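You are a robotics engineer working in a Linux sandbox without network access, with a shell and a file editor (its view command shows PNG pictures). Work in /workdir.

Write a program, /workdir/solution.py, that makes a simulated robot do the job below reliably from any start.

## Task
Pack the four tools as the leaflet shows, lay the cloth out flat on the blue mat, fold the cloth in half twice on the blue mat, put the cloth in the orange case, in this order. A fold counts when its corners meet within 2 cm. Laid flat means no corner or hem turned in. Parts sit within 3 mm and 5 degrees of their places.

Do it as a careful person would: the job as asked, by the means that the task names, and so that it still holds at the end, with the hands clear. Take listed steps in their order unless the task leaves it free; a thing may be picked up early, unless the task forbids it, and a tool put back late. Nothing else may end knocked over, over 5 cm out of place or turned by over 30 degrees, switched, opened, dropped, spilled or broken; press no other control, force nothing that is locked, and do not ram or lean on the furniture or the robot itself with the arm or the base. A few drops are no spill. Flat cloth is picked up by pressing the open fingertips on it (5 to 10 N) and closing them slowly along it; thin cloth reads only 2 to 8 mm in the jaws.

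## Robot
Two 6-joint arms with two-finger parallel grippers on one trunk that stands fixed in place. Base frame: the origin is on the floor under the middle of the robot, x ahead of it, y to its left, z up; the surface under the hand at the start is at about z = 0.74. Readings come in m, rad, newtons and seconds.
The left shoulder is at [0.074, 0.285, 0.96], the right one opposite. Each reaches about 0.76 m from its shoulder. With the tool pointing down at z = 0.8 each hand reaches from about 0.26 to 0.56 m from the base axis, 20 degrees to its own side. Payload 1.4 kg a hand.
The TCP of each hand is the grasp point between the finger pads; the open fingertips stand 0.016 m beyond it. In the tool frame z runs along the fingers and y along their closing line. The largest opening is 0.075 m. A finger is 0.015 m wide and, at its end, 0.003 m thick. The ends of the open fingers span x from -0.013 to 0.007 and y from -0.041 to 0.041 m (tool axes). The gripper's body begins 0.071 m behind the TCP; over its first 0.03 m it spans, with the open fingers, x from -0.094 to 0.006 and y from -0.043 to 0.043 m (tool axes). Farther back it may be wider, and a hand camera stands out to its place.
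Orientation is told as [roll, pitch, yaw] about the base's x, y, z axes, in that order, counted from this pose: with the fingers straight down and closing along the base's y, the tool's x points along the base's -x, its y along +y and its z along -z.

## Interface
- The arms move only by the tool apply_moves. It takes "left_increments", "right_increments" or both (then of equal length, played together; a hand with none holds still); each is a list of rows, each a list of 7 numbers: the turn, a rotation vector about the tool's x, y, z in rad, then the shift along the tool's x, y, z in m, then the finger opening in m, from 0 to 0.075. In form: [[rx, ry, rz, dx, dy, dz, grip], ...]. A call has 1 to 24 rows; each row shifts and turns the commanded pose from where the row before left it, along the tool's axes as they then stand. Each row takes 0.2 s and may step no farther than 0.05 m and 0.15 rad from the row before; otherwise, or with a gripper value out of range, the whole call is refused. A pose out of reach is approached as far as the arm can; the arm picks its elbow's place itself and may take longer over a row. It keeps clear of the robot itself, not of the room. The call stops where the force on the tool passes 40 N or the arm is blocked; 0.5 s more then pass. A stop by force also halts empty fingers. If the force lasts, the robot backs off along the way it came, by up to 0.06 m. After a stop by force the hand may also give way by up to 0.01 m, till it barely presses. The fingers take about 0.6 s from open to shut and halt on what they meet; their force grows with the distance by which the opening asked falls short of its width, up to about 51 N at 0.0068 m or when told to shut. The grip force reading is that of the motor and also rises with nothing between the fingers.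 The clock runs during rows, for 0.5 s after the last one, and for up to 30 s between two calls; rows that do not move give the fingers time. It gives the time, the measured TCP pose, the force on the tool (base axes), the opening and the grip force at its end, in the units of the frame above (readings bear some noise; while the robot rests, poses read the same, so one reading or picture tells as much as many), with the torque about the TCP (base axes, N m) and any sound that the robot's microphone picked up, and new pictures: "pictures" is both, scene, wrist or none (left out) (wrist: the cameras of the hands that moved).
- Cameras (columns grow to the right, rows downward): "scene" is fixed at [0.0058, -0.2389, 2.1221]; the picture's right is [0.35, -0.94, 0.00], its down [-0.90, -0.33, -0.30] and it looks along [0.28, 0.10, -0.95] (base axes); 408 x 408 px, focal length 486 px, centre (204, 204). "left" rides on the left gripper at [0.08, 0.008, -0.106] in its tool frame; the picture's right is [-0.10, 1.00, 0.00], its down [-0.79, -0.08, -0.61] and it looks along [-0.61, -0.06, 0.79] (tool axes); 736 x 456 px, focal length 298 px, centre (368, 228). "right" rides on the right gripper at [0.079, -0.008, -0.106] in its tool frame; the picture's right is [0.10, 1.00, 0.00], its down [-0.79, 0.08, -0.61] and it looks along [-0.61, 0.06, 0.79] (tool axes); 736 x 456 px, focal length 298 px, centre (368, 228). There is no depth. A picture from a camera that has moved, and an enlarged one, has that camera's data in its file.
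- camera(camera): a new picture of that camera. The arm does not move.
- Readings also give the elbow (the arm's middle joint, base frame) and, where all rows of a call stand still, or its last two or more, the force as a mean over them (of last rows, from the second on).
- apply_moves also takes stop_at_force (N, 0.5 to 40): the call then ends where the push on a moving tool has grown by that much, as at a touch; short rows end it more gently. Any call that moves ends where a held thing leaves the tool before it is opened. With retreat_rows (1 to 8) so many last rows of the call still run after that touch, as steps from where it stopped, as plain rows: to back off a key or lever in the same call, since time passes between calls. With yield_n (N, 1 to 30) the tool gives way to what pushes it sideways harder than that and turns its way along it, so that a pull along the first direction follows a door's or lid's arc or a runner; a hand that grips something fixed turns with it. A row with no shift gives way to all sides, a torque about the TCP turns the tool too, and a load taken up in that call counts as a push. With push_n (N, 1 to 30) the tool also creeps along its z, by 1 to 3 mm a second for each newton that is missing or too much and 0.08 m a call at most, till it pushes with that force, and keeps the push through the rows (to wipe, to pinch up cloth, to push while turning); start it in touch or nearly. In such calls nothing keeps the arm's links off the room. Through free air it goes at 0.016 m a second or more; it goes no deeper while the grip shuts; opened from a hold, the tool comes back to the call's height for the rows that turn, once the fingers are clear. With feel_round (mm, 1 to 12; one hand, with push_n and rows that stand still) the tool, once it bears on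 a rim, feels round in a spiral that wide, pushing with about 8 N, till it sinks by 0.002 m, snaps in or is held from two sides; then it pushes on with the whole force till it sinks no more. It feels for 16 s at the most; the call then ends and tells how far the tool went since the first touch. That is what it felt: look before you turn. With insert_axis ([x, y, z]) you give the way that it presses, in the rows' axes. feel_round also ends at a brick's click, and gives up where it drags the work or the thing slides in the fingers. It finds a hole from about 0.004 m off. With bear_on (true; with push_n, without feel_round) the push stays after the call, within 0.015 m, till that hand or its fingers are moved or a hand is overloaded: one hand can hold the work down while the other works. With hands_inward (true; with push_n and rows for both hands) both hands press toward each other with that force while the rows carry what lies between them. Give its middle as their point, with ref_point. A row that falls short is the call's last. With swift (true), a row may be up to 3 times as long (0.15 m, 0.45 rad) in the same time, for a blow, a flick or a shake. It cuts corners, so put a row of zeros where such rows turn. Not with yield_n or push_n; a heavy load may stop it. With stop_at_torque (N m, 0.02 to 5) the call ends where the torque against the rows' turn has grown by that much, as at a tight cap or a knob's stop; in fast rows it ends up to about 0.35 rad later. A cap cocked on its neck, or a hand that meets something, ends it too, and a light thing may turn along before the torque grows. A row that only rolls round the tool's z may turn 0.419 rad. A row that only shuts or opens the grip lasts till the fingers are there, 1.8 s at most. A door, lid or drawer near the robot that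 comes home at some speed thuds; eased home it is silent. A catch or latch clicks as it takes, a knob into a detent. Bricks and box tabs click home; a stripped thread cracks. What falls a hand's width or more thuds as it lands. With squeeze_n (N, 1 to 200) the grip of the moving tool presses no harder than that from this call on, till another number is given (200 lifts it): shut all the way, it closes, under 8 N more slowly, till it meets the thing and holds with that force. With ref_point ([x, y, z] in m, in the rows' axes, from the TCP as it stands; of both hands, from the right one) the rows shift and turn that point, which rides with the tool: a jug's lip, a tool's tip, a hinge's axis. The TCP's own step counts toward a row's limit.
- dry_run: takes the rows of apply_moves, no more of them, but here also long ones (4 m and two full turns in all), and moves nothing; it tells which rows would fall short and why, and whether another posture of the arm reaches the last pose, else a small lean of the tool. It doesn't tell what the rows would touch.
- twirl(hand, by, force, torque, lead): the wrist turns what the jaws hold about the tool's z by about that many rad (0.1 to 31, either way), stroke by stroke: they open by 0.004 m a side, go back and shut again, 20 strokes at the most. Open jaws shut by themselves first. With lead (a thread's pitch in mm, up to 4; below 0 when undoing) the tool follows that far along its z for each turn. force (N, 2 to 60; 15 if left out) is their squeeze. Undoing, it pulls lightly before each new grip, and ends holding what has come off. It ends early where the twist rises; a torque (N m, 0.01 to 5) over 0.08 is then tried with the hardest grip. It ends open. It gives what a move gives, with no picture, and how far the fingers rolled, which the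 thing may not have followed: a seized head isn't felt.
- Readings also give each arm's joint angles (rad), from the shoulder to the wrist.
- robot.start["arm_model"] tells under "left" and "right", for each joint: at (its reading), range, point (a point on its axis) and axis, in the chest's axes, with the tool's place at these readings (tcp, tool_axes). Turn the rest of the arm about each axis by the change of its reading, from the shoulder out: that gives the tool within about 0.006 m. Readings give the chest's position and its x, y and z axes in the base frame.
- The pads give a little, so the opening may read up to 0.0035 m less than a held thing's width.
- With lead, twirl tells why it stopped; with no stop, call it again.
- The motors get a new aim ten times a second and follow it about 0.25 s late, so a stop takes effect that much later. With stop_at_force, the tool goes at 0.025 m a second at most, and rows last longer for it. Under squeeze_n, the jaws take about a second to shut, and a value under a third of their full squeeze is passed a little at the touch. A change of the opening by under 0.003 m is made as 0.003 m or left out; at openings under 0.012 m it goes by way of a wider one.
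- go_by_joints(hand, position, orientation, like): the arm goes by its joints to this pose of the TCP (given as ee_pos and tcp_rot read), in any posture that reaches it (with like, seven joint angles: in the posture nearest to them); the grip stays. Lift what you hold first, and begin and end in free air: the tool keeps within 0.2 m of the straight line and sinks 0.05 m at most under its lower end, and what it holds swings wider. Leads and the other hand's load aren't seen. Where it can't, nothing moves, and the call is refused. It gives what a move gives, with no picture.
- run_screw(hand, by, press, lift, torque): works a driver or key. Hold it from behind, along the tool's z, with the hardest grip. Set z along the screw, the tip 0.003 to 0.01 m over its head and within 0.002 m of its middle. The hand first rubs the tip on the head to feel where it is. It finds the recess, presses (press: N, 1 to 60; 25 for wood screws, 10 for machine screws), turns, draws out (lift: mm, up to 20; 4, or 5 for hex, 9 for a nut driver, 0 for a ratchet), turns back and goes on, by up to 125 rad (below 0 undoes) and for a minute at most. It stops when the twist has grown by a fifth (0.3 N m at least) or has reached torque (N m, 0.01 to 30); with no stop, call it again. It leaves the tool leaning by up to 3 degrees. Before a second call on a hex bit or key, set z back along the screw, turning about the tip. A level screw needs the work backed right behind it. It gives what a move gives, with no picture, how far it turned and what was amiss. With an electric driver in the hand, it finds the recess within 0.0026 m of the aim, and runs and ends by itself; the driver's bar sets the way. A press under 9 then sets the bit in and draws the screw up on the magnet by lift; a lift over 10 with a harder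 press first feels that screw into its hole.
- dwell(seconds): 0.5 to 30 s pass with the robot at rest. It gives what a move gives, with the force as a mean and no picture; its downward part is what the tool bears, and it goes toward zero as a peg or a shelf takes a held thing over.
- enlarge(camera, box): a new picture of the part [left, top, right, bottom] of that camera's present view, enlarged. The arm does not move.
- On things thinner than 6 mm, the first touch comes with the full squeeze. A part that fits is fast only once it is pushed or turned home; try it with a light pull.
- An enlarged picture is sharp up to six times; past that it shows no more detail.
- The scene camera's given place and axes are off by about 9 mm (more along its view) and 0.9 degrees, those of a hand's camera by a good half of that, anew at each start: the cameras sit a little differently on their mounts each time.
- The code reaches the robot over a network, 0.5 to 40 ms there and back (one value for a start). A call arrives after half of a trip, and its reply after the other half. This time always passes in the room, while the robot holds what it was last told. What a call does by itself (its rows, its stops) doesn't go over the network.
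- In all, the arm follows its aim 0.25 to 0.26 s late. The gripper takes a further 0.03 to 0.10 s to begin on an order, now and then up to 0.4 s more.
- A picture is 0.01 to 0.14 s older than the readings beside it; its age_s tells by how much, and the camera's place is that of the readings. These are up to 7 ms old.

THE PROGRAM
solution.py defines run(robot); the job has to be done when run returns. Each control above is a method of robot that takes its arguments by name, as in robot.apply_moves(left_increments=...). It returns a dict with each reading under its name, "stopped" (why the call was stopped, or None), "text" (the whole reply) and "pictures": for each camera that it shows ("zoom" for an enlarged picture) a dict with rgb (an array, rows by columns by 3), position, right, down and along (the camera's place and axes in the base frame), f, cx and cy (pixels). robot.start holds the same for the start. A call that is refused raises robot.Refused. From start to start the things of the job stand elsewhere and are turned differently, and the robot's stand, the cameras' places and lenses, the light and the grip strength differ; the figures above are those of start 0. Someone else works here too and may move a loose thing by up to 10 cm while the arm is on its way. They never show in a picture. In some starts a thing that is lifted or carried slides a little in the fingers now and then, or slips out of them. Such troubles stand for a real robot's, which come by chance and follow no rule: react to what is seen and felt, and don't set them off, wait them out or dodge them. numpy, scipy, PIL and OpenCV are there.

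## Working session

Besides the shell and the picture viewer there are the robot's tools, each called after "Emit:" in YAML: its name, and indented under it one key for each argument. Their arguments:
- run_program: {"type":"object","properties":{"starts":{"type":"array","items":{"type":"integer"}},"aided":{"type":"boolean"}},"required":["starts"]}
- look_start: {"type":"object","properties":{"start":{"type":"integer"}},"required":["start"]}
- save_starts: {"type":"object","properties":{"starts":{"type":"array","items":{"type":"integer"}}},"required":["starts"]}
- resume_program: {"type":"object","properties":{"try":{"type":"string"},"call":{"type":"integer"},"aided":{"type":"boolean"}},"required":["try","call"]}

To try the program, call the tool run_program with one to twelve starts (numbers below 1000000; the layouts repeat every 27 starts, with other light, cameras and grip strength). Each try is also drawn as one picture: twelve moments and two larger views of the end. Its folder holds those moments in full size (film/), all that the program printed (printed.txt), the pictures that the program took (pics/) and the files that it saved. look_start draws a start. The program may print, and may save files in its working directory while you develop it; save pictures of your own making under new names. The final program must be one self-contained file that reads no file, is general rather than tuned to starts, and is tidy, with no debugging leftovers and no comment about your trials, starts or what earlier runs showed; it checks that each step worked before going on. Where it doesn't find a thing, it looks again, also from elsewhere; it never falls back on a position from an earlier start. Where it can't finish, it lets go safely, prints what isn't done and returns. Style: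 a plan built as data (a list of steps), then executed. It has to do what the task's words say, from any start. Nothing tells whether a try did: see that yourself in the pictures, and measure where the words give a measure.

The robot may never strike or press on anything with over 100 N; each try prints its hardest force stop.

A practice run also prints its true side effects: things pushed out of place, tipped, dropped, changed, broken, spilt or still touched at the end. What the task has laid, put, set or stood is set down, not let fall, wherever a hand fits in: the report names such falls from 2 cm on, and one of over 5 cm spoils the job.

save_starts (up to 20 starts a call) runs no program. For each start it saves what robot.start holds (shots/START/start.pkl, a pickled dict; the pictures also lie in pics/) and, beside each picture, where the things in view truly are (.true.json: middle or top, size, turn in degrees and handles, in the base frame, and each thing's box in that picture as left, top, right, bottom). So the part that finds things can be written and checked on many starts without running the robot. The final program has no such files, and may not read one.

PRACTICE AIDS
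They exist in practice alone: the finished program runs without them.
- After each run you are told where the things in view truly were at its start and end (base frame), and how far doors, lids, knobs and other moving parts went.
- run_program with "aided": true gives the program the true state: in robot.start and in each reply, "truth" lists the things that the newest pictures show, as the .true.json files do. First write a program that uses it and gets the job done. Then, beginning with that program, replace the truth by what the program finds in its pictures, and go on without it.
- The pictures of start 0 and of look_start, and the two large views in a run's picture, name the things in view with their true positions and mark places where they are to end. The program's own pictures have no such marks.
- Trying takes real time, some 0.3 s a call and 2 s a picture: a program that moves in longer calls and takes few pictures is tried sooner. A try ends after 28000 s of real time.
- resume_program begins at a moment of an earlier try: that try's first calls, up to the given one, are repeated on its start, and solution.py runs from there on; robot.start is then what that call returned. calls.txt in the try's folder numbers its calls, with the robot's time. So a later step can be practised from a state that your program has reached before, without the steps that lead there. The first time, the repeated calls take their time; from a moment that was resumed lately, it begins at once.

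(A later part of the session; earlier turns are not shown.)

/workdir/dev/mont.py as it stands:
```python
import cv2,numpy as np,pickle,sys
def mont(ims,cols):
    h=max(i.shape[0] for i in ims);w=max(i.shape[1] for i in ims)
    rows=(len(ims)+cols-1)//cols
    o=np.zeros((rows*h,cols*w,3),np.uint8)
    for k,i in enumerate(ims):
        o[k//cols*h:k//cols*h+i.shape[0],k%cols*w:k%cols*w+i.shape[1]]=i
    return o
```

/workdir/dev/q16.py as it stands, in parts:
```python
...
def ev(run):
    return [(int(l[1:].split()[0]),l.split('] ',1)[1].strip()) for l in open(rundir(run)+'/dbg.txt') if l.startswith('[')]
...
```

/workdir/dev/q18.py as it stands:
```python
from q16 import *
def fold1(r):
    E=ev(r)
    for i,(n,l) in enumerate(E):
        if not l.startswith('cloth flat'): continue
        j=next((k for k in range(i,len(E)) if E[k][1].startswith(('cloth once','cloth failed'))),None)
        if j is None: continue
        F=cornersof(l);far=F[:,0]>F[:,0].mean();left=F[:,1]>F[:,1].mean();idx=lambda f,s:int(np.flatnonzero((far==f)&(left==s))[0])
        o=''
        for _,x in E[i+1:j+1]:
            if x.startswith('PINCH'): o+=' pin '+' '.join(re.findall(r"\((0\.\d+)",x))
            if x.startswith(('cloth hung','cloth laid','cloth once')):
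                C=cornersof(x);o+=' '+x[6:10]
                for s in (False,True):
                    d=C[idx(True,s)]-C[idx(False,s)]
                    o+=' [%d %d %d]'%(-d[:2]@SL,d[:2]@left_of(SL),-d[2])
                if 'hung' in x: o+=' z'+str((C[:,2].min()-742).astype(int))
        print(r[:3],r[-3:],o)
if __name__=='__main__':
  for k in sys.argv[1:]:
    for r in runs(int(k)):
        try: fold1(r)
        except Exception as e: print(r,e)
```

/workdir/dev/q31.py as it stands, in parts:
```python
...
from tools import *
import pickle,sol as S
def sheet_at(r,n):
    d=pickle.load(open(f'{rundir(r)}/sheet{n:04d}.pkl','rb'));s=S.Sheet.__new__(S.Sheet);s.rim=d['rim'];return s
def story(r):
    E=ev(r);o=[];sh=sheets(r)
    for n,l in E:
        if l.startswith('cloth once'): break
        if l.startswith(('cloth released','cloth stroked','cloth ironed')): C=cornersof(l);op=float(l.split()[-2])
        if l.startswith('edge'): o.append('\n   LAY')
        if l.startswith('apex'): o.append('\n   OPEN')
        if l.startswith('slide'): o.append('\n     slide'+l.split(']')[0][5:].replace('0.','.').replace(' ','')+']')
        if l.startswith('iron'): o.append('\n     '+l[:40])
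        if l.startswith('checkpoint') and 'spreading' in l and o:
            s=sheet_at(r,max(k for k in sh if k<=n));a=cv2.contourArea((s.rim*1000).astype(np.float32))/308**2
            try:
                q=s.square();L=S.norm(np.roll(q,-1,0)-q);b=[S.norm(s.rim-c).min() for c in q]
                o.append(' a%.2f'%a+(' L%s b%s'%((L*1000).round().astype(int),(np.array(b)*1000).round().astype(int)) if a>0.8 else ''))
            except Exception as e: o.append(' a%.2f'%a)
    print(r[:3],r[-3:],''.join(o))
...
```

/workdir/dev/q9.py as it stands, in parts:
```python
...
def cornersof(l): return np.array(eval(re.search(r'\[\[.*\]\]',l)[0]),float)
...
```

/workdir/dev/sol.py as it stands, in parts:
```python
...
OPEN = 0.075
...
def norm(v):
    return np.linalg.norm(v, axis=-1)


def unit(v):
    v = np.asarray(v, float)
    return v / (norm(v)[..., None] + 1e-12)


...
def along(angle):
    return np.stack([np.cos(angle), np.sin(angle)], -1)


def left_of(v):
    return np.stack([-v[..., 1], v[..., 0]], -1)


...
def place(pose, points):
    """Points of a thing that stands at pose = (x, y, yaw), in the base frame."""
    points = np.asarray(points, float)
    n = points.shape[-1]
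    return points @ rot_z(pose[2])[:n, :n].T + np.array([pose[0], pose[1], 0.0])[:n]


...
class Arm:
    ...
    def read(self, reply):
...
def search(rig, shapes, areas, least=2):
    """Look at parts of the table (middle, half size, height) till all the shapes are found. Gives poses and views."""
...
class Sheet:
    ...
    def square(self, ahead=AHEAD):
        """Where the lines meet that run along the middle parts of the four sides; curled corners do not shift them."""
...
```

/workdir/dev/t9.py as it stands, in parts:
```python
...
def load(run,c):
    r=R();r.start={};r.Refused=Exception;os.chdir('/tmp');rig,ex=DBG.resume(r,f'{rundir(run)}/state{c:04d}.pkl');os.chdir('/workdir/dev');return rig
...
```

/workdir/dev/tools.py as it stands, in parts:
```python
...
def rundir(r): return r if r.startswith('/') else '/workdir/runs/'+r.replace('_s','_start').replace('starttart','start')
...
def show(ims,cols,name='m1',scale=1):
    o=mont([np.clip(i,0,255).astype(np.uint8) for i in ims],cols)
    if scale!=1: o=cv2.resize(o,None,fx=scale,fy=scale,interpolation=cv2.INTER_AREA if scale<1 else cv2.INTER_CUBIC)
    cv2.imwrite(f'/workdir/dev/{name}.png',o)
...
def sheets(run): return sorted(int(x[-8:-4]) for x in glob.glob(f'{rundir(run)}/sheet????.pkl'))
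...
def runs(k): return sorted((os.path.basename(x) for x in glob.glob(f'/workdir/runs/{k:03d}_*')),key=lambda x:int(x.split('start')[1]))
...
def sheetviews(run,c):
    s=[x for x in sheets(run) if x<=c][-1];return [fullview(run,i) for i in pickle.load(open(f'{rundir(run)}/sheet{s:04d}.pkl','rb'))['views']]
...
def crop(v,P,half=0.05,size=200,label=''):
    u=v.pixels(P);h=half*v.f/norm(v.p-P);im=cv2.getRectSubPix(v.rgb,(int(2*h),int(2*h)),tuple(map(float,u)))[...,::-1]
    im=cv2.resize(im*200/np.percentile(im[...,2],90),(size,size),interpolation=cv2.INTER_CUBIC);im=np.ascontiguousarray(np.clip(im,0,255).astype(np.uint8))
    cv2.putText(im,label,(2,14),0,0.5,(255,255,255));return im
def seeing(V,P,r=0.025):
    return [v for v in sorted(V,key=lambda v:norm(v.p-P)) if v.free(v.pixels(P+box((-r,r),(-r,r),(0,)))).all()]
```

Emit:
run_program:
  starts: [110,111,114,117,120,121,123,125,127,129,130,133]
  aided: true

```text
start 110: the program ran to its end; ended at 494 s after 278 calls; force stops 0; side effects: none; picture: runs/056_start110/film.png
truly, at the start (base frame, m): screen spray middle [0.632, -0.193, 0.793], turned 69.0 degrees; module puller middle [0.444, -0.443, 0.772], turned 116.0 degrees; dusting brush middle [0.7, -0.346, 0.785], turned -54.0 degrees; pocket torch middle [0.633, -0.304, 0.782], turned 54.0 degrees; cloth middle [0.461, 0.434, 0.763], its own corners [[0.353, 0.464, 0.741], [0.417, 0.401, 0.74], [0.546, 0.362, 0.741], [0.45, 0.505, 0.741]], 22% lying open; blue mat top [0.41, 0.06, 0.742], turned -90.0 degrees; orange case top [0.338, -0.275, 0.744], turned -90.0 degrees; service case middle [0.375, -0.275, 0.758], turned -90.0 degrees; brush holder middle [0.57, -0.245, 0.749], turned -90.0 degrees
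truly, at the end (base frame, m): screen spray middle [0.632, -0.193, 0.793], turned 69.0 degrees; module puller middle [0.444, -0.443, 0.772], turned 116.0 degrees; dusting brush middle [0.7, -0.346, 0.785], turned -54.0 degrees; pocket torch middle [0.633, -0.304, 0.782], turned 54.0 degrees; cloth middle [0.338, -0.275, 0.748], its own corners [[0.274, -0.198, 0.745], [0.265, -0.192, 0.745], [0.266, -0.195, 0.746], [0.278, -0.203, 0.745]], 26% lying open; blue mat top [0.41, 0.06, 0.742], turned -90.0 degrees; orange case top [0.338, -0.275, 0.744], turned -90.0 degrees; service case middle [0.375, -0.275, 0.758], turned -90.0 degrees; brush holder middle [0.57, -0.245, 0.749], turned -90.0 degrees; scrap tray middle [0.43, 0.645, 0.755], turned -90.0 degrees; case leaflet middle [0.773, -0.053, 0.873], turned -89.0 degrees
Could not check the tools in the case: not in its pocket: screen spray, module puller, dusting brush, pocket torch.
Could not check the tools in the case: not in its pocket: screen spray, module puller, dusting brush, pocket torch.
Not done: check the tools in the case.

start 111: the program ran to its end; ended at 557 s after 326 calls; force stops 0; side effects: none; picture: runs/056_start111/film.png
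truly, at the start (base frame, m): screen spray middle [0.679, -0.375, 0.793], turned 37.0 degrees; module puller middle [0.414, -0.425, 0.772], turned -51.0 degrees; dusting brush middle [0.527, -0.386, 0.785], turned 127.0 degrees; pocket torch middle [0.65, -0.131, 0.782], turned -123.0 degrees; cloth middle [0.403, 0.462, 0.76], its own corners [[0.29, 0.493, 0.741], [0.358, 0.43, 0.741], [0.481, 0.433, 0.741], [0.425, 0.594, 0.751]], 25% lying open; blue mat top [0.36, 0.11, 0.742], turned -90.0 degrees; orange case top [0.288, -0.225, 0.744], turned -90.0 degrees; service case middle [0.325, -0.225, 0.758], turned -90.0 degrees; brush holder middle [0.52, -0.195, 0.749], turned -90.0 degrees; case leaflet middle [0.704, 0.135, 0.873], turned -89.0 degrees
truly, at the end (base frame, m): screen spray middle [0.679, -0.375, 0.793], turned 37.0 degrees; module puller middle [0.414, -0.425, 0.772], turned -51.0 degrees; dusting brush middle [0.527, -0.386, 0.785], turned 127.0 degrees; pocket torch middle [0.65, -0.131, 0.782], turned -123.0 degrees; cloth middle [0.283, -0.244, 0.748], its own corners [[0.212, -0.17, 0.748], [0.211, -0.175, 0.745], [0.205, -0.173, 0.745], [0.207, -0.167, 0.745]], 25% lying open; blue mat top [0.36, 0.11, 0.742], turned -90.0 degrees; orange case top [0.289, -0.231, 0.744], turned -89.0 degrees; brush holder middle [0.52, -0.195, 0.749], turned -90.0 degrees; service case middle [0.326, -0.23, 0.758], turned -89.0 degrees; scrap tray middle [0.38, 0.695, 0.755], turned -90.0 degrees; case leaflet middle [0.704, 0.135, 0.873], turned -89.0 degrees
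Could not check the tools in the case: not in its pocket: screen spray, module puller, dusting brush, pocket torch.
Could not check the tools in the case: not in its pocket: screen spray, module puller, dusting brush, pocket torch.
Not done: check the tools in the case.

start 114: the program ran to its end; ended at 360 s after 202 calls; force stops 0; side effects: none; picture: runs/056_start114/film.png
truly, at the start (base frame, m): screen spray middle [0.571, -0.488, 0.793], turned 163.0 degrees; module puller middle [0.749, -0.353, 0.772], turned -27.0 degrees; dusting brush middle [0.598, -0.424, 0.785], turned 156.0 degrees; pocket torch middle [0.376, -0.491, 0.782], turned 157.0 degrees; cloth middle [0.391, 0.401, 0.76], its own corners [[0.288, 0.435, 0.741], [0.347, 0.375, 0.741], [0.472, 0.389, 0.741], [0.39, 0.488, 0.741]], 22% lying open; blue mat top [0.41, 0.01, 0.742], turned -90.0 degrees; orange case top [0.338, -0.325, 0.744], turned -90.0 degrees; service case middle [0.375, -0.325, 0.758], turned -90.0 degrees; brush holder middle [0.57, -0.295, 0.749], turned -90.0 degrees
truly, at the end (base frame, m): screen spray middle [0.571, -0.488, 0.793], turned 163.0 degrees; module puller middle [0.749, -0.353, 0.772], turned -27.0 degrees; dusting brush middle [0.598, -0.424, 0.785], turned 156.0 degrees; pocket torch middle [0.376, -0.491, 0.782], turned 157.0 degrees; cloth middle [0.337, -0.328, 0.749], its own corners [[0.257, -0.255, 0.745], [0.275, -0.26, 0.745], [0.267, -0.254, 0.755], [0.288, -0.268, 0.759]], 24% lying open; blue mat top [0.41, 0.01, 0.742], turned -90.0 degrees; orange case top [0.338, -0.325, 0.744], turned -90.0 degrees; brush holder middle [0.57, -0.295, 0.749], turned -90.0 degrees; service case middle [0.375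, -0.325, 0.758], turned -90.0 degrees; scrap tray middle [0.43, 0.595, 0.755], turned -90.0 degrees; case leaflet middle [0.756, 0.068, 0.873], turned -92.0 degrees
Could not check the tools in the case: not in its pocket: screen spray, module puller, dusting brush, pocket torch.
Could not check the tools in the case: not in its pocket: screen spray, module puller, dusting brush, pocket torch.
Not done: check the tools in the case.

start 117: the program ran to its end; ended at 525 s after 292 calls; force stops 0; side effects: none; picture: runs/056_start117/film.png
truly, at the start (base frame, m): screen spray middle [0.582, -0.278, 0.793], turned 96.0 degrees; module puller middle [0.432, -0.398, 0.772], turned -124.0 degrees; dusting brush middle [0.714, -0.212, 0.785], turned -136.0 degrees; pocket torch middle [0.6, -0.184, 0.782], turned 84.0 degrees; cloth middle [0.367, 0.474, 0.759], its own corners [[0.238, 0.457, 0.745], [0.309, 0.434, 0.741], [0.449, 0.408, 0.741], [0.386, 0.531, 0.763]], 28% lying open; blue mat top [0.36, 0.11, 0.742], turned -90.0 degrees; orange case top [0.288, -0.225, 0.744], turned -90.0 degrees; service case middle [0.325, -0.225, 0.758], turned -90.0 degrees; brush holder middle [0.52, -0.195, 0.749], turned -90.0 degrees; case leaflet middle [0.701, 0.152, 0.873], turned -91.0 degrees
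truly, at the end (base frame, m): screen spray middle [0.582, -0.278, 0.793], turned 96.0 degrees; module puller middle [0.432, -0.398, 0.772], turned -124.0 degrees; dusting brush middle [0.714, -0.212, 0.785], turned -136.0 degrees; pocket torch middle [0.6, -0.184, 0.782], turned 84.0 degrees; cloth middle [0.444, 0.071, 0.746], its own corners [[0.295, -0.083, 0.752], [0.324, 0.217, 0.743], [0.52, 0.237, 0.755], [0.498, -0.071, 0.743]], 72% lying open; blue mat top [0.36, 0.11, 0.742], turned -90.0 degrees; orange case top [0.288, -0.225, 0.744], turned -90.0 degrees; brush holder middle [0.52, -0.195, 0.749], turned -90.0 degrees; case leaflet middle [0.701, 0.152, 0.873], turned -91.0 degrees; service case middle [0.325, -0.225, 0.758], turned -90.0 degrees
Could not fold the cloth again: the fold is not neat.
EXC _Time('time') [89, 2619, 2343, 2694]

start 120: the program ran to its end; ended at 521 s after 282 calls; force stops 0; side effects: none; picture: runs/056_start120/film.png
truly, at the start (base frame, m): screen spray middle [0.61, -0.463, 0.793], turned -37.0 degrees; module puller middle [0.695, -0.345, 0.772], turned 145.0 degrees; dusting brush middle [0.587, -0.3, 0.785], turned -177.0 degrees; pocket torch middle [0.545, -0.362, 0.782], turned 134.0 degrees; cloth middle [0.421, 0.413, 0.76], its own corners [[0.311, 0.414, 0.741], [0.374, 0.382, 0.741], [0.491, 0.346, 0.742], [0.475, 0.528, 0.743]], 23% lying open; blue mat top [0.36, 0.06, 0.742], turned -90.0 degrees; orange case top [0.288, -0.275, 0.744], turned -90.0 degrees; service case middle [0.325, -0.275, 0.758], turned -90.0 degrees; brush holder middle [0.52, -0.245, 0.749], turned -90.0 degrees; case leaflet middle [0.702, 0.046, 0.873], turned -83.0 degrees
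truly, at the end (base frame, m): screen spray middle [0.61, -0.463, 0.793], turned -37.0 degrees; module puller middle [0.695, -0.345, 0.772], turned 145.0 degrees; dusting brush middle [0.587, -0.3, 0.785], turned -177.0 degrees; pocket torch middle [0.545, -0.362, 0.782], turned 134.0 degrees; cloth middle [0.41, 0.074, 0.744], its own corners [[0.566, -0.089, 0.741], [0.557, 0.222, 0.747], [0.26, 0.229, 0.754], [0.253, -0.071, 0.747]], 95% lying open; blue mat top [0.36, 0.06, 0.742], turned -90.0 degrees; orange case top [0.288, -0.275, 0.744], turned -90.0 degrees; case leaflet middle [0.702, 0.046, 0.873], turned -83.0 degrees; brush holder middle [0.52, -0.245, 0.749], turned -90.0 degrees; service case middle [0.325, -0.275, 0.758], turned -90.0 degrees; scrap tray middle [0.38, 0.645, 0.755], turned -90.0 degrees
EXC _Time('time') [89, 2619, 2343, 2694]

start 121: the program ran to its end; ended at 530 s after 272 calls; force stops 0; side effects: none; picture: runs/056_start121/film.png
truly, at the start (base frame, m): screen spray middle [0.717, -0.465, 0.793], turned -5.0 degrees; module puller middle [0.717, -0.384, 0.772], turned -145.0 degrees; dusting brush middle [0.627, -0.166, 0.786], turned 14.0 degrees; pocket torch middle [0.471, -0.486, 0.782], turned 123.0 degrees; cloth middle [0.379, 0.335, 0.762], its own corners [[0.296, 0.416, 0.745], [0.313, 0.333, 0.741], [0.425, 0.234, 0.741], [0.428, 0.415, 0.741]], 24% lying open; blue mat top [0.41, 0.01, 0.742], turned -90.0 degrees; orange case top [0.338, -0.325, 0.744], turned -90.0 degrees; service case middle [0.375, -0.325, 0.758], turned -90.0 degrees; brush holder middle [0.57, -0.295, 0.749], turned -90.0 degrees
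truly, at the end (base frame, m): screen spray middle [0.717, -0.465, 0.793], turned -5.0 degrees; module puller middle [0.717, -0.384, 0.772], turned -145.0 degrees; dusting brush middle [0.627, -0.166, 0.786], turned 14.0 degrees; pocket torch middle [0.471, -0.486, 0.782], turned 123.0 degrees; cloth middle [0.422, 0.034, 0.744], its own corners [[0.261, 0.183, 0.747], [0.56, 0.174, 0.743], [0.582, -0.117, 0.743], [0.285, -0.103, 0.743]], 97% lying open; blue mat top [0.41, 0.01, 0.742], turned -90.0 degrees; orange case top [0.338, -0.325, 0.744], turned -90.0 degrees; case leaflet middle [0.768, -0.059, 0.873], turned -88.0 degrees; brush holder middle [0.57, -0.295, 0.749], turned -90.0 degrees; service case middle [0.375, -0.325, 0.758], turned -90.0 degrees
EXC _Time('time') [89, 2619, 2343, 2694]

start 123: the program ran to its end; ended at 379 s after 216 calls; force stops 0; side effects: none; picture: runs/056_start123/film.png
truly, at the start (base frame, m): screen spray middle [0.414, -0.522, 0.793], turned 106.0 degrees; module puller middle [0.717, -0.384, 0.772], turned 157.0 degrees; dusting brush middle [0.506, -0.399, 0.785], turned -156.0 degrees; pocket torch middle [0.511, -0.227, 0.782], turned -91.0 degrees; cloth middle [0.39, 0.369, 0.76], its own corners [[0.28, 0.369, 0.748], [0.345, 0.346, 0.741], [0.482, 0.304, 0.741], [0.431, 0.493, 0.741]], 24% lying open; blue mat top [0.36, 0.01, 0.742], turned -90.0 degrees; orange case top [0.288, -0.325, 0.744], turned -90.0 degrees; service case middle [0.325, -0.325, 0.758], turned -90.0 degrees; brush holder middle [0.52, -0.295, 0.749], turned -90.0 degrees; case leaflet middle [0.697, -0.016, 0.873], turned -93.0 degrees
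truly, at the end (base frame, m): screen spray middle [0.414, -0.522, 0.793], turned 106.0 degrees; module puller middle [0.717, -0.384, 0.772], turned 157.0 degrees; dusting brush middle [0.506, -0.399, 0.785], turned -156.0 degrees; pocket torch middle [0.511, -0.227, 0.782], turned -91.0 degrees; cloth middle [0.272, -0.33, 0.748], its own corners [[0.192, -0.261, 0.746], [0.198, -0.262, 0.745], [0.197, -0.259, 0.747], [0.196, -0.257, 0.746]], 25% lying open; blue mat top [0.36, 0.01, 0.742], turned -90.0 degrees; orange case top [0.288, -0.325, 0.744], turned -90.0 degrees; brush holder middle [0.52, -0.295, 0.749], turned -90.0 degrees; service case middle [0.325, -0.325, 0.758], turned -90.0 degrees; scrap tray middle [0.38, 0.595, 0.755], turned -90.0 degrees; case leaflet middle [0.697, -0.016, 0.873], turned -93.0 degrees
Could not check the tools in the case: not in its pocket: screen spray, module puller, dusting brush, pocket torch.
Could not check the tools in the case: not in its pocket: screen spray, module puller, dusting brush, pocket torch.
Not done: check the tools in the case.

start 125: the program ran to its end; ended at 521 s after 283 calls; force stops 0; side effects: none; picture: runs/056_start125/film.png
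truly, at the start (base frame, m): screen spray middle [0.67, -0.183, 0.793], turned -32.0 degrees; module puller middle [0.637, -0.461, 0.772], turned 11.0 degrees; dusting brush middle [0.514, -0.168, 0.785], turned -16.0 degrees; pocket torch middle [0.54, -0.485, 0.782], turned 21.0 degrees; cloth middle [0.296, 0.383, 0.759], its own corners [[0.181, 0.414, 0.745], [0.226, 0.362, 0.742], [0.376, 0.317, 0.741], [0.405, 0.48, 0.741]], 27% lying open; blue mat top [0.36, 0.06, 0.742], turned -90.0 degrees; orange case top [0.288, -0.275, 0.744], turned -90.0 degrees; service case middle [0.325, -0.275, 0.758], turned -90.0 degrees; brush holder middle [0.52, -0.245, 0.749], turned -90.0 degrees
truly, at the end (base frame, m): screen spray middle [0.67, -0.183, 0.793], turned -32.0 degrees; module puller middle [0.637, -0.461, 0.772], turned 11.0 degrees; dusting brush middle [0.479, -0.205, 0.76], turned 97.0 degrees; cloth middle [0.385, 0.051, 0.744], its own corners [[0.237, -0.111, 0.743], [0.236, 0.177, 0.743], [0.533, 0.212, 0.751], [0.552, -0.091, 0.744]], 98% lying open; orange case top [0.288, -0.275, 0.744], turned -90.0 degrees; case leaflet middle [0.716, 0.13, 0.873], turned -88.0 degrees; brush holder middle [0.52, -0.245, 0.749], turned -90.0 degrees; service case middle [0.325, -0.275, 0.758], turned -90.0 degrees
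EXC _Time('time') [89, 2619, 2343, 2694]

start 127: the program ran to its end; ended at 392 s after 227 calls; force stops 0; side effects: none; picture: runs/056_start127/film.png
truly, at the start (base frame, m): screen spray middle [0.516, -0.313, 0.793], turned 119.0 degrees; module puller middle [0.67, -0.451, 0.772], turned 154.0 degrees; dusting brush middle [0.628, -0.616, 0.785], turned -130.0 degrees; pocket torch middle [0.621, -0.359, 0.782], turned -44.0 degrees; cloth middle [0.374, 0.294, 0.762], its own corners [[0.271, 0.285, 0.75], [0.329, 0.274, 0.741], [0.466, 0.254, 0.741], [0.373, 0.389, 0.741]], 21% lying open; blue mat top [0.36, -0.09, 0.742], turned -90.0 degrees; orange case top [0.288, -0.425, 0.744], turned -90.0 degrees; service case middle [0.325, -0.425, 0.758], turned -90.0 degrees; brush holder middle [0.52, -0.395, 0.749], turned -90.0 degrees
truly, at the end (base frame, m): screen spray middle [0.516, -0.313, 0.793], turned 119.0 degrees; module puller middle [0.67, -0.451, 0.772], turned 154.0 degrees; dusting brush middle [0.628, -0.616, 0.785], turned -130.0 degrees; pocket torch middle [0.621, -0.359, 0.782], turned -44.0 degrees; cloth middle [0.278, -0.426, 0.748], its own corners [[0.191, -0.354, 0.749], [0.218, -0.358, 0.758], [0.21, -0.358, 0.745], [0.202, -0.355, 0.747]], 26% lying open; blue mat top [0.36, -0.09, 0.742], turned -90.0 degrees; orange case top [0.288, -0.425, 0.744], turned -90.0 degrees; brush holder middle [0.52, -0.395, 0.749], turned -90.0 degrees; service case middle [0.325, -0.425, 0.758], turned -90.0 degrees; scrap tray middle [0.38, 0.495, 0.755], turned -90.0 degrees; case leaflet middle [0.707, -0.083, 0.873], turned -90.0 degrees
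Could not check the tools in the case: not in its pocket: screen spray, module puller, dusting brush, pocket torch.
Could not check the tools in the case: not in its pocket: screen spray, module puller, dusting brush, pocket torch.
Not done: check the tools in the case.

start 129: the program ran to its end; ended at 497 s after 278 calls; force stops 0; side effects: none; picture: runs/056_start129/film.png
truly, at the start (base frame, m): screen spray middle [0.677, -0.191, 0.793], turned -82.0 degrees; module puller middle [0.771, -0.362, 0.772], turned -9.0 degrees; dusting brush middle [0.511, -0.464, 0.785], turned 25.0 degrees; pocket torch middle [0.724, -0.267, 0.782], turned -36.0 degrees; cloth middle [0.405, 0.409, 0.759], its own corners [[0.278, 0.442, 0.745], [0.349, 0.39, 0.741], [0.469, 0.353, 0.741], [0.425, 0.484, 0.752]], 26% lying open; blue mat top [0.46, 0.06, 0.742], turned -90.0 degrees; orange case top [0.388, -0.275, 0.744], turned -90.0 degrees; service case middle [0.425, -0.275, 0.758], turned -90.0 degrees; brush holder middle [0.62, -0.245, 0.749], turned -90.0 degrees
truly, at the end (base frame, m): screen spray middle [0.677, -0.191, 0.793], turned -82.0 degrees; module puller middle [0.771, -0.362, 0.772], turned -9.0 degrees; dusting brush middle [0.511, -0.464, 0.785], turned 25.0 degrees; pocket torch middle [0.724, -0.267, 0.782], turned -36.0 degrees; cloth middle [0.394, -0.28, 0.749], its own corners [[0.327, -0.207, 0.745], [0.335, -0.201, 0.753], [0.327, -0.198, 0.755], [0.329, -0.197, 0.745]], 25% lying open; blue mat top [0.46, 0.06, 0.742], turned -90.0 degrees; orange case top [0.388, -0.275, 0.744], turned -90.0 degrees; service case middle [0.425, -0.275, 0.758], turned -90.0 degrees; brush holder middle [0.62, -0.245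, 0.749], turned -90.0 degrees; scrap tray middle [0.48, 0.645, 0.755], turned -90.0 degrees
Could not check the tools in the case: not in its pocket: screen spray, module puller, dusting brush, pocket torch.
Could not check the tools in the case: not in its pocket: screen spray, module puller, dusting brush, pocket torch.
Not done: check the tools in the case.

start 130: the program ran to its end; ended at 505 s after 286 calls; force stops 0; side effects: none; picture: runs/056_start130/film.png
truly, at the start (base frame, m): screen spray middle [0.535, -0.602, 0.793], turned 158.0 degrees; module puller middle [0.628, -0.546, 0.772], turned -159.0 degrees; dusting brush middle [0.564, -0.457, 0.785], turned 24.0 degrees; pocket torch middle [0.606, -0.399, 0.782], turned 109.0 degrees; cloth middle [0.333, 0.251, 0.763], its own corners [[0.256, 0.331, 0.742], [0.29, 0.271, 0.74], [0.358, 0.16, 0.742], [0.368, 0.308, 0.741]], 18% lying open; blue mat top [0.36, -0.09, 0.742], turned -90.0 degrees; orange case top [0.288, -0.425, 0.744], turned -90.0 degrees; service case middle [0.325, -0.425, 0.758], turned -90.0 degrees; brush holder middle [0.52, -0.395, 0.749], turned -90.0 degrees
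truly, at the end (base frame, m): screen spray middle [0.535, -0.602, 0.793], turned 158.0 degrees; module puller middle [0.628, -0.546, 0.772], turned -159.0 degrees; dusting brush middle [0.564, -0.457, 0.785], turned 24.0 degrees; pocket torch middle [0.606, -0.399, 0.782], turned 109.0 degrees; cloth middle [0.284, -0.434, 0.748], its own corners [[0.216, -0.368, 0.745], [0.219, -0.36, 0.747], [0.21, -0.353, 0.746], [0.216, -0.353, 0.745]], 25% lying open; blue mat top [0.36, -0.09, 0.742], turned -90.0 degrees; orange case top [0.288, -0.425, 0.744], turned -90.0 degrees; brush holder middle [0.52, -0.395, 0.749], turned -90.0 degrees; service case middle [0.325, -0.425, 0.758], turned -90.0 degrees; scrap tray middle [0.38, 0.495, 0.755], turned -90.0 degrees; case leaflet middle [0.689, -0.145, 0.873], turned -97.0 degrees
Could not check the tools in the case: not in its pocket: screen spray, module puller, dusting brush, pocket torch.
Could not check the tools in the case: not in its pocket: screen spray, module puller, dusting brush, pocket torch.
Not done: check the tools in the case.

start 133: the program ran to its end; ended at 589 s after 302 calls; force stops 0; side effects: none; picture: runs/056_start133/film.png
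truly, at the start (base frame, m): screen spray middle [0.729, -0.4, 0.793], turned 149.0 degrees; module puller middle [0.536, -0.54, 0.772], turned 120.0 degrees; dusting brush middle [0.585, -0.384, 0.785], turned -17.0 degrees; pocket torch middle [0.596, -0.29, 0.782], turned 98.0 degrees; cloth middle [0.357, 0.32, 0.757], its own corners [[0.227, 0.315, 0.745], [0.3, 0.292, 0.74], [0.446, 0.263, 0.743], [0.423, 0.455, 0.741]], 33% lying open; blue mat top [0.36, -0.04, 0.742], turned -90.0 degrees; orange case top [0.288, -0.375, 0.744], turned -90.0 degrees; service case middle [0.325, -0.375, 0.758], turned -90.0 degrees; brush holder middle [0.52, -0.345, 0.749], turned -90.0 degrees; case leaflet middle [0.689, -0.037, 0.873], turned -91.0 degrees
truly, at the end (base frame, m): screen spray middle [0.729, -0.4, 0.793], turned 149.0 degrees; module puller middle [0.536, -0.54, 0.772], turned 120.0 degrees; dusting brush middle [0.585, -0.384, 0.785], turned -17.0 degrees; pocket torch middle [0.596, -0.29, 0.782], turned 98.0 degrees; cloth middle [0.442, 0.013, 0.746], its own corners [[0.349, 0.19, 0.76], [0.27, -0.099, 0.748], [0.538, -0.169, 0.752], [0.463, 0.115, 0.743]], 73% lying open; blue mat top [0.36, -0.04, 0.742], turned -90.0 degrees; orange case top [0.288, -0.375, 0.744], turned -90.0 degrees; case leaflet middle [0.689, -0.037, 0.873], turned -91.0 degrees; brush holder middle [0.52, -0.345, 0.749], turned -90.0 degrees; service case middle [0.325, -0.375, 0.758], turned -90.0 degrees
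EXC _Time('time') [89, 2619, 2343, 2694]
```

```bash
cd /workdir/dev; sed -i "s/if l.startswith('iron'): o.append('\\\\n     '+l\[:40\])/if l.startswith('iron'): o.append(('\\\\n     iron' if o[-1][:2]==' a' else '')+' '+l.split()[-2][0]+l.split()[-1][0])/" q31.py; sed -i 's/^import pickle,sol as S/import pickle,sol as S,warnings;warnings.simplefilter("ignore")/' q31.py; python - <<'E'
import re
s=open('q31.py').read()
s=s.replace("o.append('\\n   LAY')","o.append('\\n LAY')").replace("o.append('\\n   OPEN')","o.append(' OPEN')").replace("'\\n     slide'+l.split(']')[0][5:].replace('0.','.').replace(' ','')+']'","' | s'+'%+d%s'%max(((round(float(x)*1000),a) for x,a in zip(l.split(']')[0][7:].split(),'xy')),key=lambda t:abs(t[0]))").replace("'\\n     iron'","' | IRON'")
s=s.replace("' L%s b%s'%((L*1000).round().astype(int),(np.array(b)*1000).round().astype(int))","' %d/%d b%s'%(308-L[::2].mean()*1000,308-L[1::2].mean()*1000,','.join('%d'%(x*1000) for x in b))").replace("' a%.2f'%a","' a%d'%(a*100)")
s=s.replace("        if l.startswith('edge')","        if l.startswith('FLAT'): o.append(' FLAT')\n        if l.startswith('TROUBLE'): o.append(' !'+l[8:30])\n        if l.startswith('edge')")
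open('q31.py','w').write(s)
E
python q31.py 56
```

```text
056 110  OPEN a44
 LAY a40
 LAY a46
 LAY a86 45/-2 b10,6,2,0 | s+55x a93 13/4 b6,2,0,1 | IRON rT lT a91 21/0 b4,4,0,6 | s+53x a99 -3/2 b3,0,1,19 | IRON lT a98 1/2 b0,1,0,3 FLAT
056 111  OPEN a76
 LAY a79
 LAY a89 18/3 b27,8,3,1 | s-50x a97 2/2 b13,8,2,1 | IRON rT rT a95 1/6 b15,8,3,8 | s+36x a98 -3/4 b11,4,0,6 | IRON rT a99 -3/3 b9,5,1,6 | s-40x a99 -1/0 b11,6,2,4 | IRON rT a99 -2/-1 b13,5,3,7
 LAY a94 11/2 b19,4,3,4 | s-47x a99 -4/0 b20,4,3,7 | IRON rT a100 -3/-1 b10,3,3,8 | s+35x a101 -4/-2 b9,1,2,5 | s-25x a102 -5/-4 b12,2,2,3 FLAT
056 114  OPEN a73
 LAY a89 24/2 b4,5,12,6 | s+55x a98 -4/4 b4,2,20,6 | IRON lT a99 0/-1 b3,2,17,0 | s-55x a99 0/0 b2,4,8,0 FLAT
056 117  OPEN a47
 LAY a49
 LAY a73
 LAY a90 15/3 b5,7,3,10 | s-46x a95 3/2 b7,7,4,7 | IRON rT rT lT a98 2/1 b0,2,4,7 | s+34y a96 11/-6 b1,0,9,13 | IRON lT lT a97 3/2 b3,4,2,1 | s+32x a100 -3/1 b4,2,0,1 FLAT
056 120  OPEN a35
 LAY a44
 LAY a56
 LAY a87 27/6 b4,1,5,9 | s+24x a92 12/9 b4,3,2,13 | IRON rT lT a96 1/6 b2,3,2,5 | s-28x a98 -3/4 b3,1,3,7 | IRON lT a94 6/10 b0,3,1,5 | s+53x a95 -2/13 b3,0,0,5 | s-46y a98 3/-2 b11,5,5,7
 LAY a75
 LAY a69
 LAY a87 17/15 b2,1,13,8 | s-55x a95 0/10 b2,4,3,1 | s+40x a96 -4/13 b2,5,2,4 | s+55y a96 8/-3 b1,11,17,3 | IRON rT lT
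056 121  OPEN a46
 LAY a71
 LAY a56
 LAY a51
 LAY a67
 LAY a82 22/19 b9,0,6,5 | s-55x a91 3/15 b18,7,10,2 | IRON rT lT a96 2/3 b19,4,10,3 | s+55x a98 -4/7 b18,0,12,1 | IRON rT lT a99 0/-2 b16,2,15,1 | s+53x a99 -5/6 b16,3,12,2 | IRON rT lT a98 0/-1 b27,2,15,0
 LAY a73
 LAY a92 14/4 b15,6,12,3 | s+55x
056 123  OPEN a81 -2/43 b5,25,5,3 | s-55y a83 17/26 b11,15,1,1 | s-38y a83 15/27 b21,9,0,3 | s+55y a86 16/6 b19,10,17,6
 LAY a95 7/2 b12,4,7,7 | s-35x a99 -2/0 b5,4,5,3 | s+28x a100 -4/1 b2,3,0,4 FLAT
056 125  OPEN a64
 LAY a89 8/19 b0,5,3,1 | s+55y a94 9/3 b9,14,10,3 | IRON rT rT lT a84 28/20 b5,5,0,0 | s-27x a99 -2/1 b19,0,1,3 | IRON rT a100 -1/0 b15,2,3,2 | s+48x a101 -3/0 b13,2,0,0 | IRON rT a100 0/-3 b19,3,2,0
 LAY a60
 LAY a60
 LAY a73
 LAY a90 26/0 b4,4,9,7 | s-55x a96 6/1 b1,6,1,16 | IRON lT a98 3/-1 b2,5,1,21 | s+23x
056 127  OPEN a64
 LAY a84 13/26 b4,4,13,22 | s-55y a87 22/6 b17,5,1,11 | IRON rT lT a87 16/16 b2,0,3,8 | s-34y a89 23/4 b16,3,4,9 | IRON rF lF lT a99 3/-3 b3,3,5,9 | s+51x a100 -4/2 b1,2,1,8 FLAT
056 129  OPEN a55
 LAY a74
 LAY a72
 LAY a84 19/20 b18,5,12,7 | s-39y a90 20/-5 b13,11,10,7 | IRON rT rT lT lT a92 13/0 b4,10,5,2 | s-27x a95 6/0 b0,7,5,2 | IRON rT a96 7/-1 b3,7,7,2 | s-29x a99 1/-1 b1,6,5,2 FLAT
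056 130  OPEN a59
 LAY a81 15/16 b18,11,8,29 | s+29y a83 21/2 b15,9,6,39 | s+26x a87 3/12 b14,19,5,37 | s-55y a84 16/16 b12,15,7,37
 LAY a77
 LAY a94 6/5 b2,9,2,3 | s-36x a99 -4/3 b4,6,2,4 | s+28x a99 -3/1 b4,11,2,4 | IRON rT a99 0/-1 b4,19,1,5 | s-46x a101 -6/0 b1,6,2,6 FLAT
056 133  OPEN a37
 LAY a41
 LAY a81 35/6 b10,51,1,12 | s-43x a96 -5/7 b4,41,7,12 | s+35x a96 -5/8 b1,41,13,8 | s-24x a97 -7/6 b5,33,6,14
 LAY a68
 LAY a61
 LAY a66
 LAY a47 !a pose is out of the r a27 OPEN
```

```bash
cd /workdir/dev; python q18.py 56 | cut -c1-200; python q19.py 56 | grep -v "hung\|laid" | cut -c1-170
```

```text
056 110  pin 0.0019 0.0019 hung [-16 -6 2] [-2 -3 1] z35 laid [0 -5 4] [-7 -2 0] once [0 -6 5] [-6 -1 0]
056 111  pin 0.0018 0.002 hung [-21 -5 4] [-3 5 1] z38 laid [1 -9 14] [-2 5 1] once [2 -8 14] [-2 5 1]
056 114  pin 0.0018 0.0018 hung [-9 4 0] [0 -7 -11] z40 laid [-6 2 1] [-24 -13 -10] once [-6 2 1] [-23 -14 -10]
056 117  pin 0.002 0.002 hung [-18 0 -4] [0 -2 -2] z39 laid [-12 -5 0] [0 -6 0] once [-10 -6 0] [0 -5 0]
056 123  pin 0.0017 0.0017 hung [0 0 1] [-5 -5 0] z39 laid [-2 0 0] [-2 -1 0] once [-2 0 0] [-1 -2 0]
056 127  pin 0.0018 0.0018 hung [-25 0 -4] [-15 8 4] z37 laid [-11 0 0] [-3 10 11] once [-9 0 0] [-3 10 11]
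056 129  pin 0.002 0.0018 hung [-9 10 -5] [-1 2 0] z40 laid [-8 8 0] [-12 4 -3] once [-7 8 -1] [-12 4 -4]
056 130  pin 0.0018 0.0018 hung [0 3 -5] [0 6 5] z40 laid [-20 4 -2] [-4 4 0] once [-21 5 -2] [-5 4 0]
056 110  .0044 .0032 b0.38
      twic out [ 0 -8  4  5] left [ 1  2  1 -3] z [0 0 2 1] gap 14 sides [146 147 135 151] [-4 -3  2 -3] [5 9 4 6] 0.243 
056 111  .0032 b0.27
      twic out [  4 -20   7   9] left [-9  9  3 -4] z [0 0 3 1] gap 31 sides [144 134 143 153] [-3  1 -4 -2] [ 6  9 13  4] 0.244 
056 114  .0083 b0.15
      twic out [  5  -4  11 -13] left [-17  -1   0  17] z [ 0  0 10 12] gap 40 sides [134 161 127 162] [-2  4 15 -5] [ 3 10 -2 12] 0.237 
056 117  .0041 b0.0
      twic out [  1 -17   8   7] left [ -7 -11   8  11] z [7 2 0 0] gap 32 sides [147 135 122 159] [-6 -2 -3 -8] [10 14  6 12] 0.247 
056 123  .0083 b0.0
      twic out [-2 -7  4  4] left [-5 -1  6  1] z [1 0 1 0] gap 13 sides [144 151 137 152] [-3 -3  2 -2] [ 9 11  2  3] 0.246 
056 127  .0046 b0.0
      twic out [ 2  0 -3  1] left [ -5   7  14 -16] z [ 2  0 12  2] gap 31 sides [132 149 137 147] [-2 -6  0 -2] [ 4 17  9  5] 0.239 
056 129  .0027 b0.02
      twic out [ 3 -7  0  4] left [ 2 -2  4 -3] z [0 0 7 8] gap 13 sides [144 165 150 141] [-4 10 13 -3] [6 5 3 6] 0.24 [
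056 130  .0072 b0.0
      twic out [-6 -7  4  8] left [ 11  -4   2 -10] z [0 0 2 1] gap 25 sides [145 132 151 151] [-3  5 -2 -2] [4 5 6 5] 0.237 
```

```bash
cd /workdir/dev; sed -n 116,130p tools.py | cut -c1-250; cat > q32.py <<'E'
from q31 import *
def corner_ims(r,c,size=200,thr=0.008):
    V=sheetviews(r,c);s=sheet_at(r,max(k for k in sheets(r) if k<=c));q=s.square();out=[]
    for p in q:
        b=S.norm(s.rim-p).min()
        if b>thr:
            P=np.r_[p+0.015*S.unit(q.mean(0)-p),0.745];W=seeing(V,P)
            W=sorted(W,key=lambda v:S.norm(v.p-P))[:3]
            out+= [crop(v,P,0.04,size,f'{r[-3:]}@{c} b{b*1000:.0f}') for v in W]+[np.zeros((size,size,3),np.uint8)]*(3-len(W))
    return out
def lastspread(r):
    return [n for n,l in ev(r) if l.startswith('checkpoint') and 'spreading' in l]
if __name__=='__main__':
    ims=[]
    for a in sys.argv[2:]:
        st,k=a.split(':');r=f'{int(sys.argv[1]):03d}_start{st}';ims+=corner_ims(r,lastspread(r)[int(k)])
    show(ims,6)
E
python q32.py 56 111:9 111:-1 114:3 114:-1 121:11 125:7 125:-1 127:-1 130:10 133:6
```

```text
def sheetviews(run,c):
    s=[x for x in sheets(run) if x<=c][-1];return [fullview(run,i) for i in pickle.load(open(f'{rundir(run)}/sheet{s:04d}.pkl','rb'))['views']]
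def statepic(run,c,**k): return merged(sheetviews(run,c),label=f'{run[9:]}@{c}',**k)

def crop(v,P,half=0.05,size=200,label=''):
    u=v.pixels(P);h=half*v.f/norm(v.p-P);im=cv2.getRectSubPix(v.rgb,(int(2*h),int(2*h)),tuple(map(float,u)))[...,::-1]
    im=cv2.resize(im*200/np.percentile(im[...,2],90),(size,size),interpolation=cv2.INTER_CUBIC);im=np.ascontiguousarray(np.clip(im,0,255).astype(np.uint8))
    cv2.putText(im,label,(2,14),0,0.5,(255,255,255));return im
def seeing(V,P,r=0.025):
    return [v for v in sorted(V,key=lambda v:norm(v.p-P)) if v.free(v.pixels(P+box((-r,r),(-r,r),(0,)))).all()]
```

View /workdir/dev/m1.png

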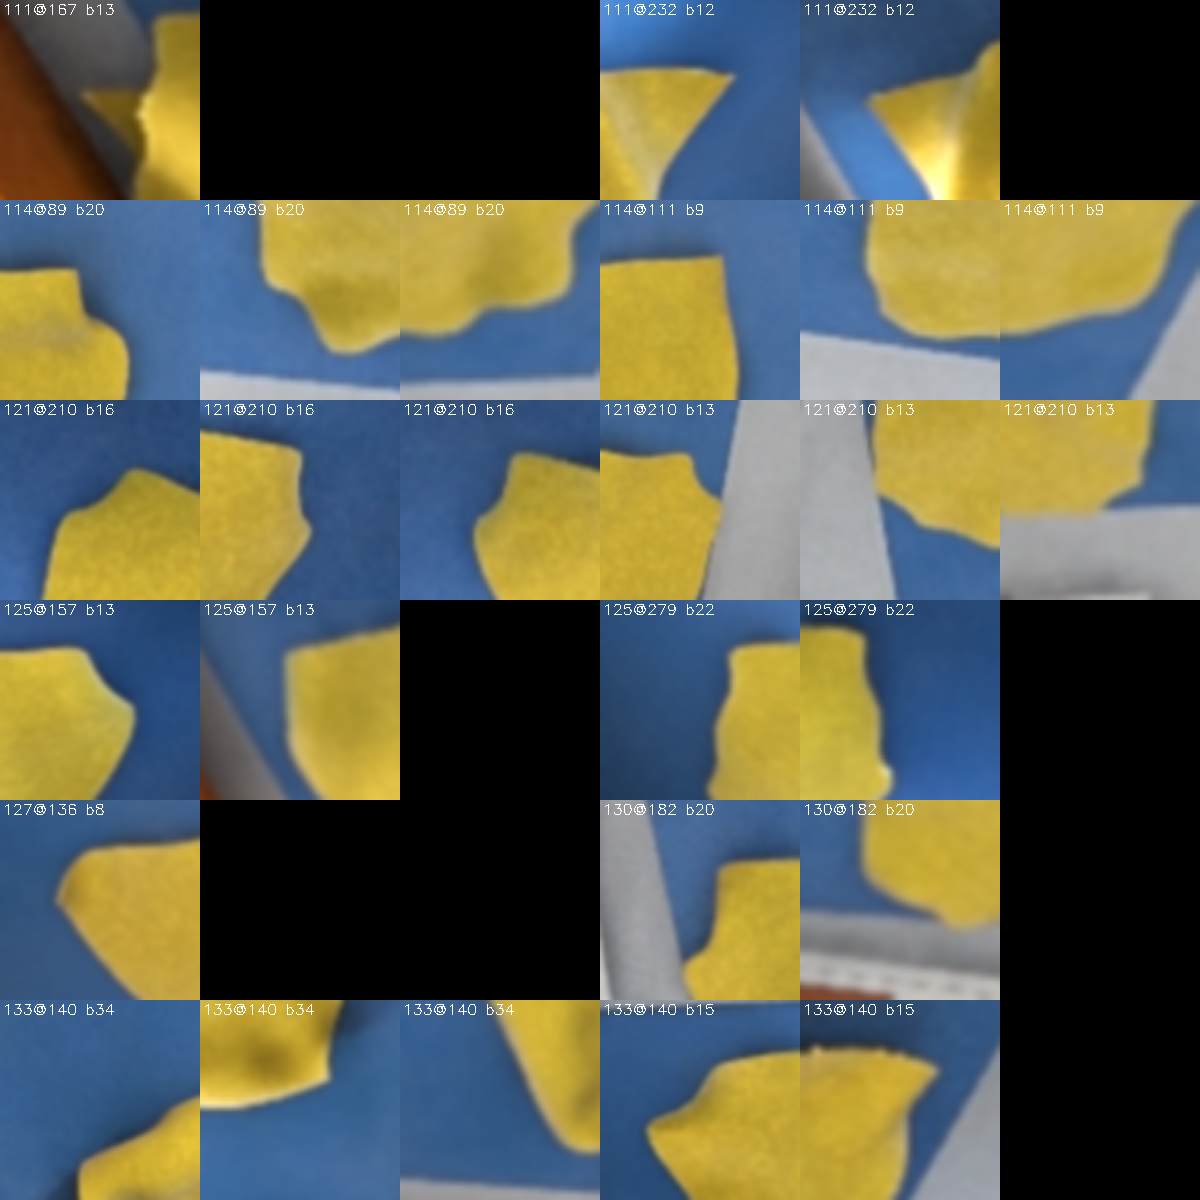

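```bash
cd /workdir/dev; cat > q33.py <<'E'
from q31 import *
def tips(r):
    E=ev(r);sh=sheets(r);rows={k:'' for k in range(4)}
    for n,l in E:
        if l.startswith('cloth once'): break
        tag='L' if l.startswith('edge') else 'O' if l.startswith('apex') else 's' if l.startswith('cloth stroked') else ''
        if tag: rows={k:v+' '+tag for k,v in rows.items()}
        if l.startswith('cloth hung'):
            C=cornersof(l);rows={k:v+('H' if C[:,2].max()-C[k,2]<70 else '') for k,v in rows.items()}
        if l.startswith('iron') and l.endswith('True'): last=np.array([float(x) for x in l.split('[')[1].split(']')[0].split()])
        if l.startswith('cloth ironed'):
            k=S.norm(cornersof(l)[:,:2]/1000-last).argmin();rows[k]+=' I'
        if l.startswith('checkpoint') and 'spreading' in l:
            s=sheet_at(r,max(k for k in sh if k<=n));a=cv2.contourArea((s.rim*1000).astype(np.float32))/308**2
            if a<0.85: continue
            st=pickle.load(open(f'{rundir(r)}/state{n:04d}.pkl','rb'));T=st['truth'];m=st['rig']['mat']
            C=np.array(T['cloth']['own_corners']);P=S.place((*m[:2],m[2]),C[:,:2]-T['blue mat']['top'][:2]);q=s.square()
            for k in range(4):
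                j=S.norm(q-P[k]).argmin();u,v=S.unit(q[(j+1)%4]-q[j]),S.unit(q[j-1]-q[j]);d=(P[k]-q[j])*1000
                if abs(u[0])<abs(v[0]): u,v=v,u
                z=C[k,2]*1000-743
                rows[k]+='(%d,%d,z%d)'%(d@u,d@v,z) if S.norm(d)>9 or z>6 else '.'
    for k in range(4):
        if rows[k].count('(')>1: print(r[-3:],rows[k][-230:])
for k in sys.argv[1:]:
    for r in runs(int(k)): tips(r)
E
python q33.py 56
```

```text
110  OH L LH LH(-9,2,z0) s(14,-4,z0) I(30,12,z1) s(23,8,z-1) I.H
111 H O LH L(12,26,z6) s(1,18,z8) I(-1,17,z4) s(0,11,z9) I(-1,10,z6) s(2,9,z5) I(9,8,z3) L(17,3,z11) s(13,10,z3) I(9,2,z6) s(5,4,z13) s(9,4,z5)H
114 H OH L(17,12,z0) s(28,6,z0) I(25,15,z0) s.H
117  OH L LH L(9,-5,z9) s(8,-5,z8) I. s(0,-5,z10)(3,-2,z8) s.H
117  OH LH L LH(6,8,z0) s. I. s(-3,12,z0) I. s.H
120  OH LH LH L. s.. s.. s. s. LH L LH. s. s(6,-9,z0) s(10,-5,z0) I
120 H OH LH L L(5,-1,z13) s(3,-3,z13)(4,-3,z13) s(2,-1,z13)(1,-2,z13) s(2,-4,z13) s(0,2,z13) L L LH(-18,18,z0) s. s(-1,0,z7) s(-8,19,z4) I
120  OH L LH LH(12,23,z22) s(13,13,z21) I(5,-1,z10) s(3,5,z11) I(2,4,z11) s(3,0,z11) s(4,3,z16) L LH L(6,1,z15) s(5,0,z16) s(3,1,z14) s(-4,5,z12)
121 H O L LH LH L LH s(23,-3,z0) I(22,5,z0) s(19,9,z0) I(16,15,z0) s(16,11,z0) I(15,15,z0) LH L(0,9,z0) s
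121  OH LH L L LH L s(22,16,z0) I(31,29,z3) s(18,19,z0) I(19,19,z0) s(17,17,z0) I(32,32,z4) L LH(23,18,z2) s
125  OH L. s(-5,13,z0) I s.. s.. LH L LH L. s(-8,-2,z0). s
125  O LH(41,-5,z0) s(29,-18,z3) I s(21,18,z0) I(26,11,z0) s(14,13,z0) I(25,22,z0) L L LH L. s(18,16,z0) I(28,31,z3) s
125  O LH. s(-9,4,z1) s.. s.. L LH L LH(-13,11,z4) s.. s
127 H OH L s(-3,-16,z3)(-9,-10,z11) s(-15,-12,z15)(-4,-8,z6) s.H
127  O LH s. I(4,0,z12) s(4,2,z14) I(9,10,z10) s(7,7,z10)H
127 H O LH s(0,16,z0) I. s(0,15,z3). s.H
129  O L LH LH s(-1,9,z2) I(-12,4,z0) s(-8,3,z0)(-17,11,z0) s.H
129 H OH L L LH s(-2,9,z0) I(-7,8,z0) s(-6,9,z0) I(-4,7,z2) s.H
130 H OH L s s(33,4,z0) s LH L. s. s(9,0,z0) I(28,15,z0) s.H
133 H O LH LH s(25,48,z0) s(46,49,z0) s(19,41,z0) L LH L LH O
133 H OH LH L s(4,11,z0) s. s(6,15,z0) LH L LH LHH OH
```

```bash
cd /workdir/dev; cat > q34.py <<'E'
from q31 import *
import ast
def tips(r):
    E=ev(r);sh=sheets(r);rows={k:[] for k in range(4)};obs={k:[] for k in range(4)};C=None;off=np.zeros(2)
    for n,l in E:
        if l.startswith('cloth once'): break
        if l.startswith('checkpoint') and 'spreading' in l:
            st=pickle.load(open(f'{rundir(r)}/state{n:04d}.pkl','rb'));T=st['truth'];m=st['rig']['mat']
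            tomine=lambda X:S.place((*m[:2],m[2]),X[:,:2]-T['blue mat']['top'][:2]);C=np.array(T['cloth']['own_corners']);P=tomine(C)
            s=sheet_at(r,max(k for k in sh if k<=n));a=cv2.contourArea((s.rim*1000).astype(np.float32))/308**2
            if a>0.85:
              q=s.square()
              for k in range(4):
                d=S.norm(q-P[k]).min()*1000;z=C[k,2]*1000-743
                rows[k].append('^' if z>7 and d<25 else 'u' if d>14 and z<5 else '?' if d>14 else '.')
        elif l.startswith('cloth ') and C is not None: P=tomine(cornersof(l)/1000)
        if l.startswith('PINCH') and C is not None:
            for h,(w,(hd,t),p) in ast.literal_eval(l[l.index('{'):]).items():
                if w<0.0006: continue
                u=S.along(np.radians(hd));d=(P-p)*1000
                for k in range(4):
                    a,b=abs(d[k]@u),abs(d[k]@S.left_of(u))
                    if a<55 and b<60: rows[k].append(' [%d,%d]'%(a,b))
    for k in range(4):
        t=''.join(rows[k])
        if re.search(r'[.^u?]{2}',t): print(r[1:3],r[-3:],t)
for k in sys.argv[1:]:
    for r in runs(int(k)): tips(r)
E
python q34.py 56 49 | cut -c1-110 | paste - - | column -t -s$'\t'
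```

```text
bash: column: command not found
```

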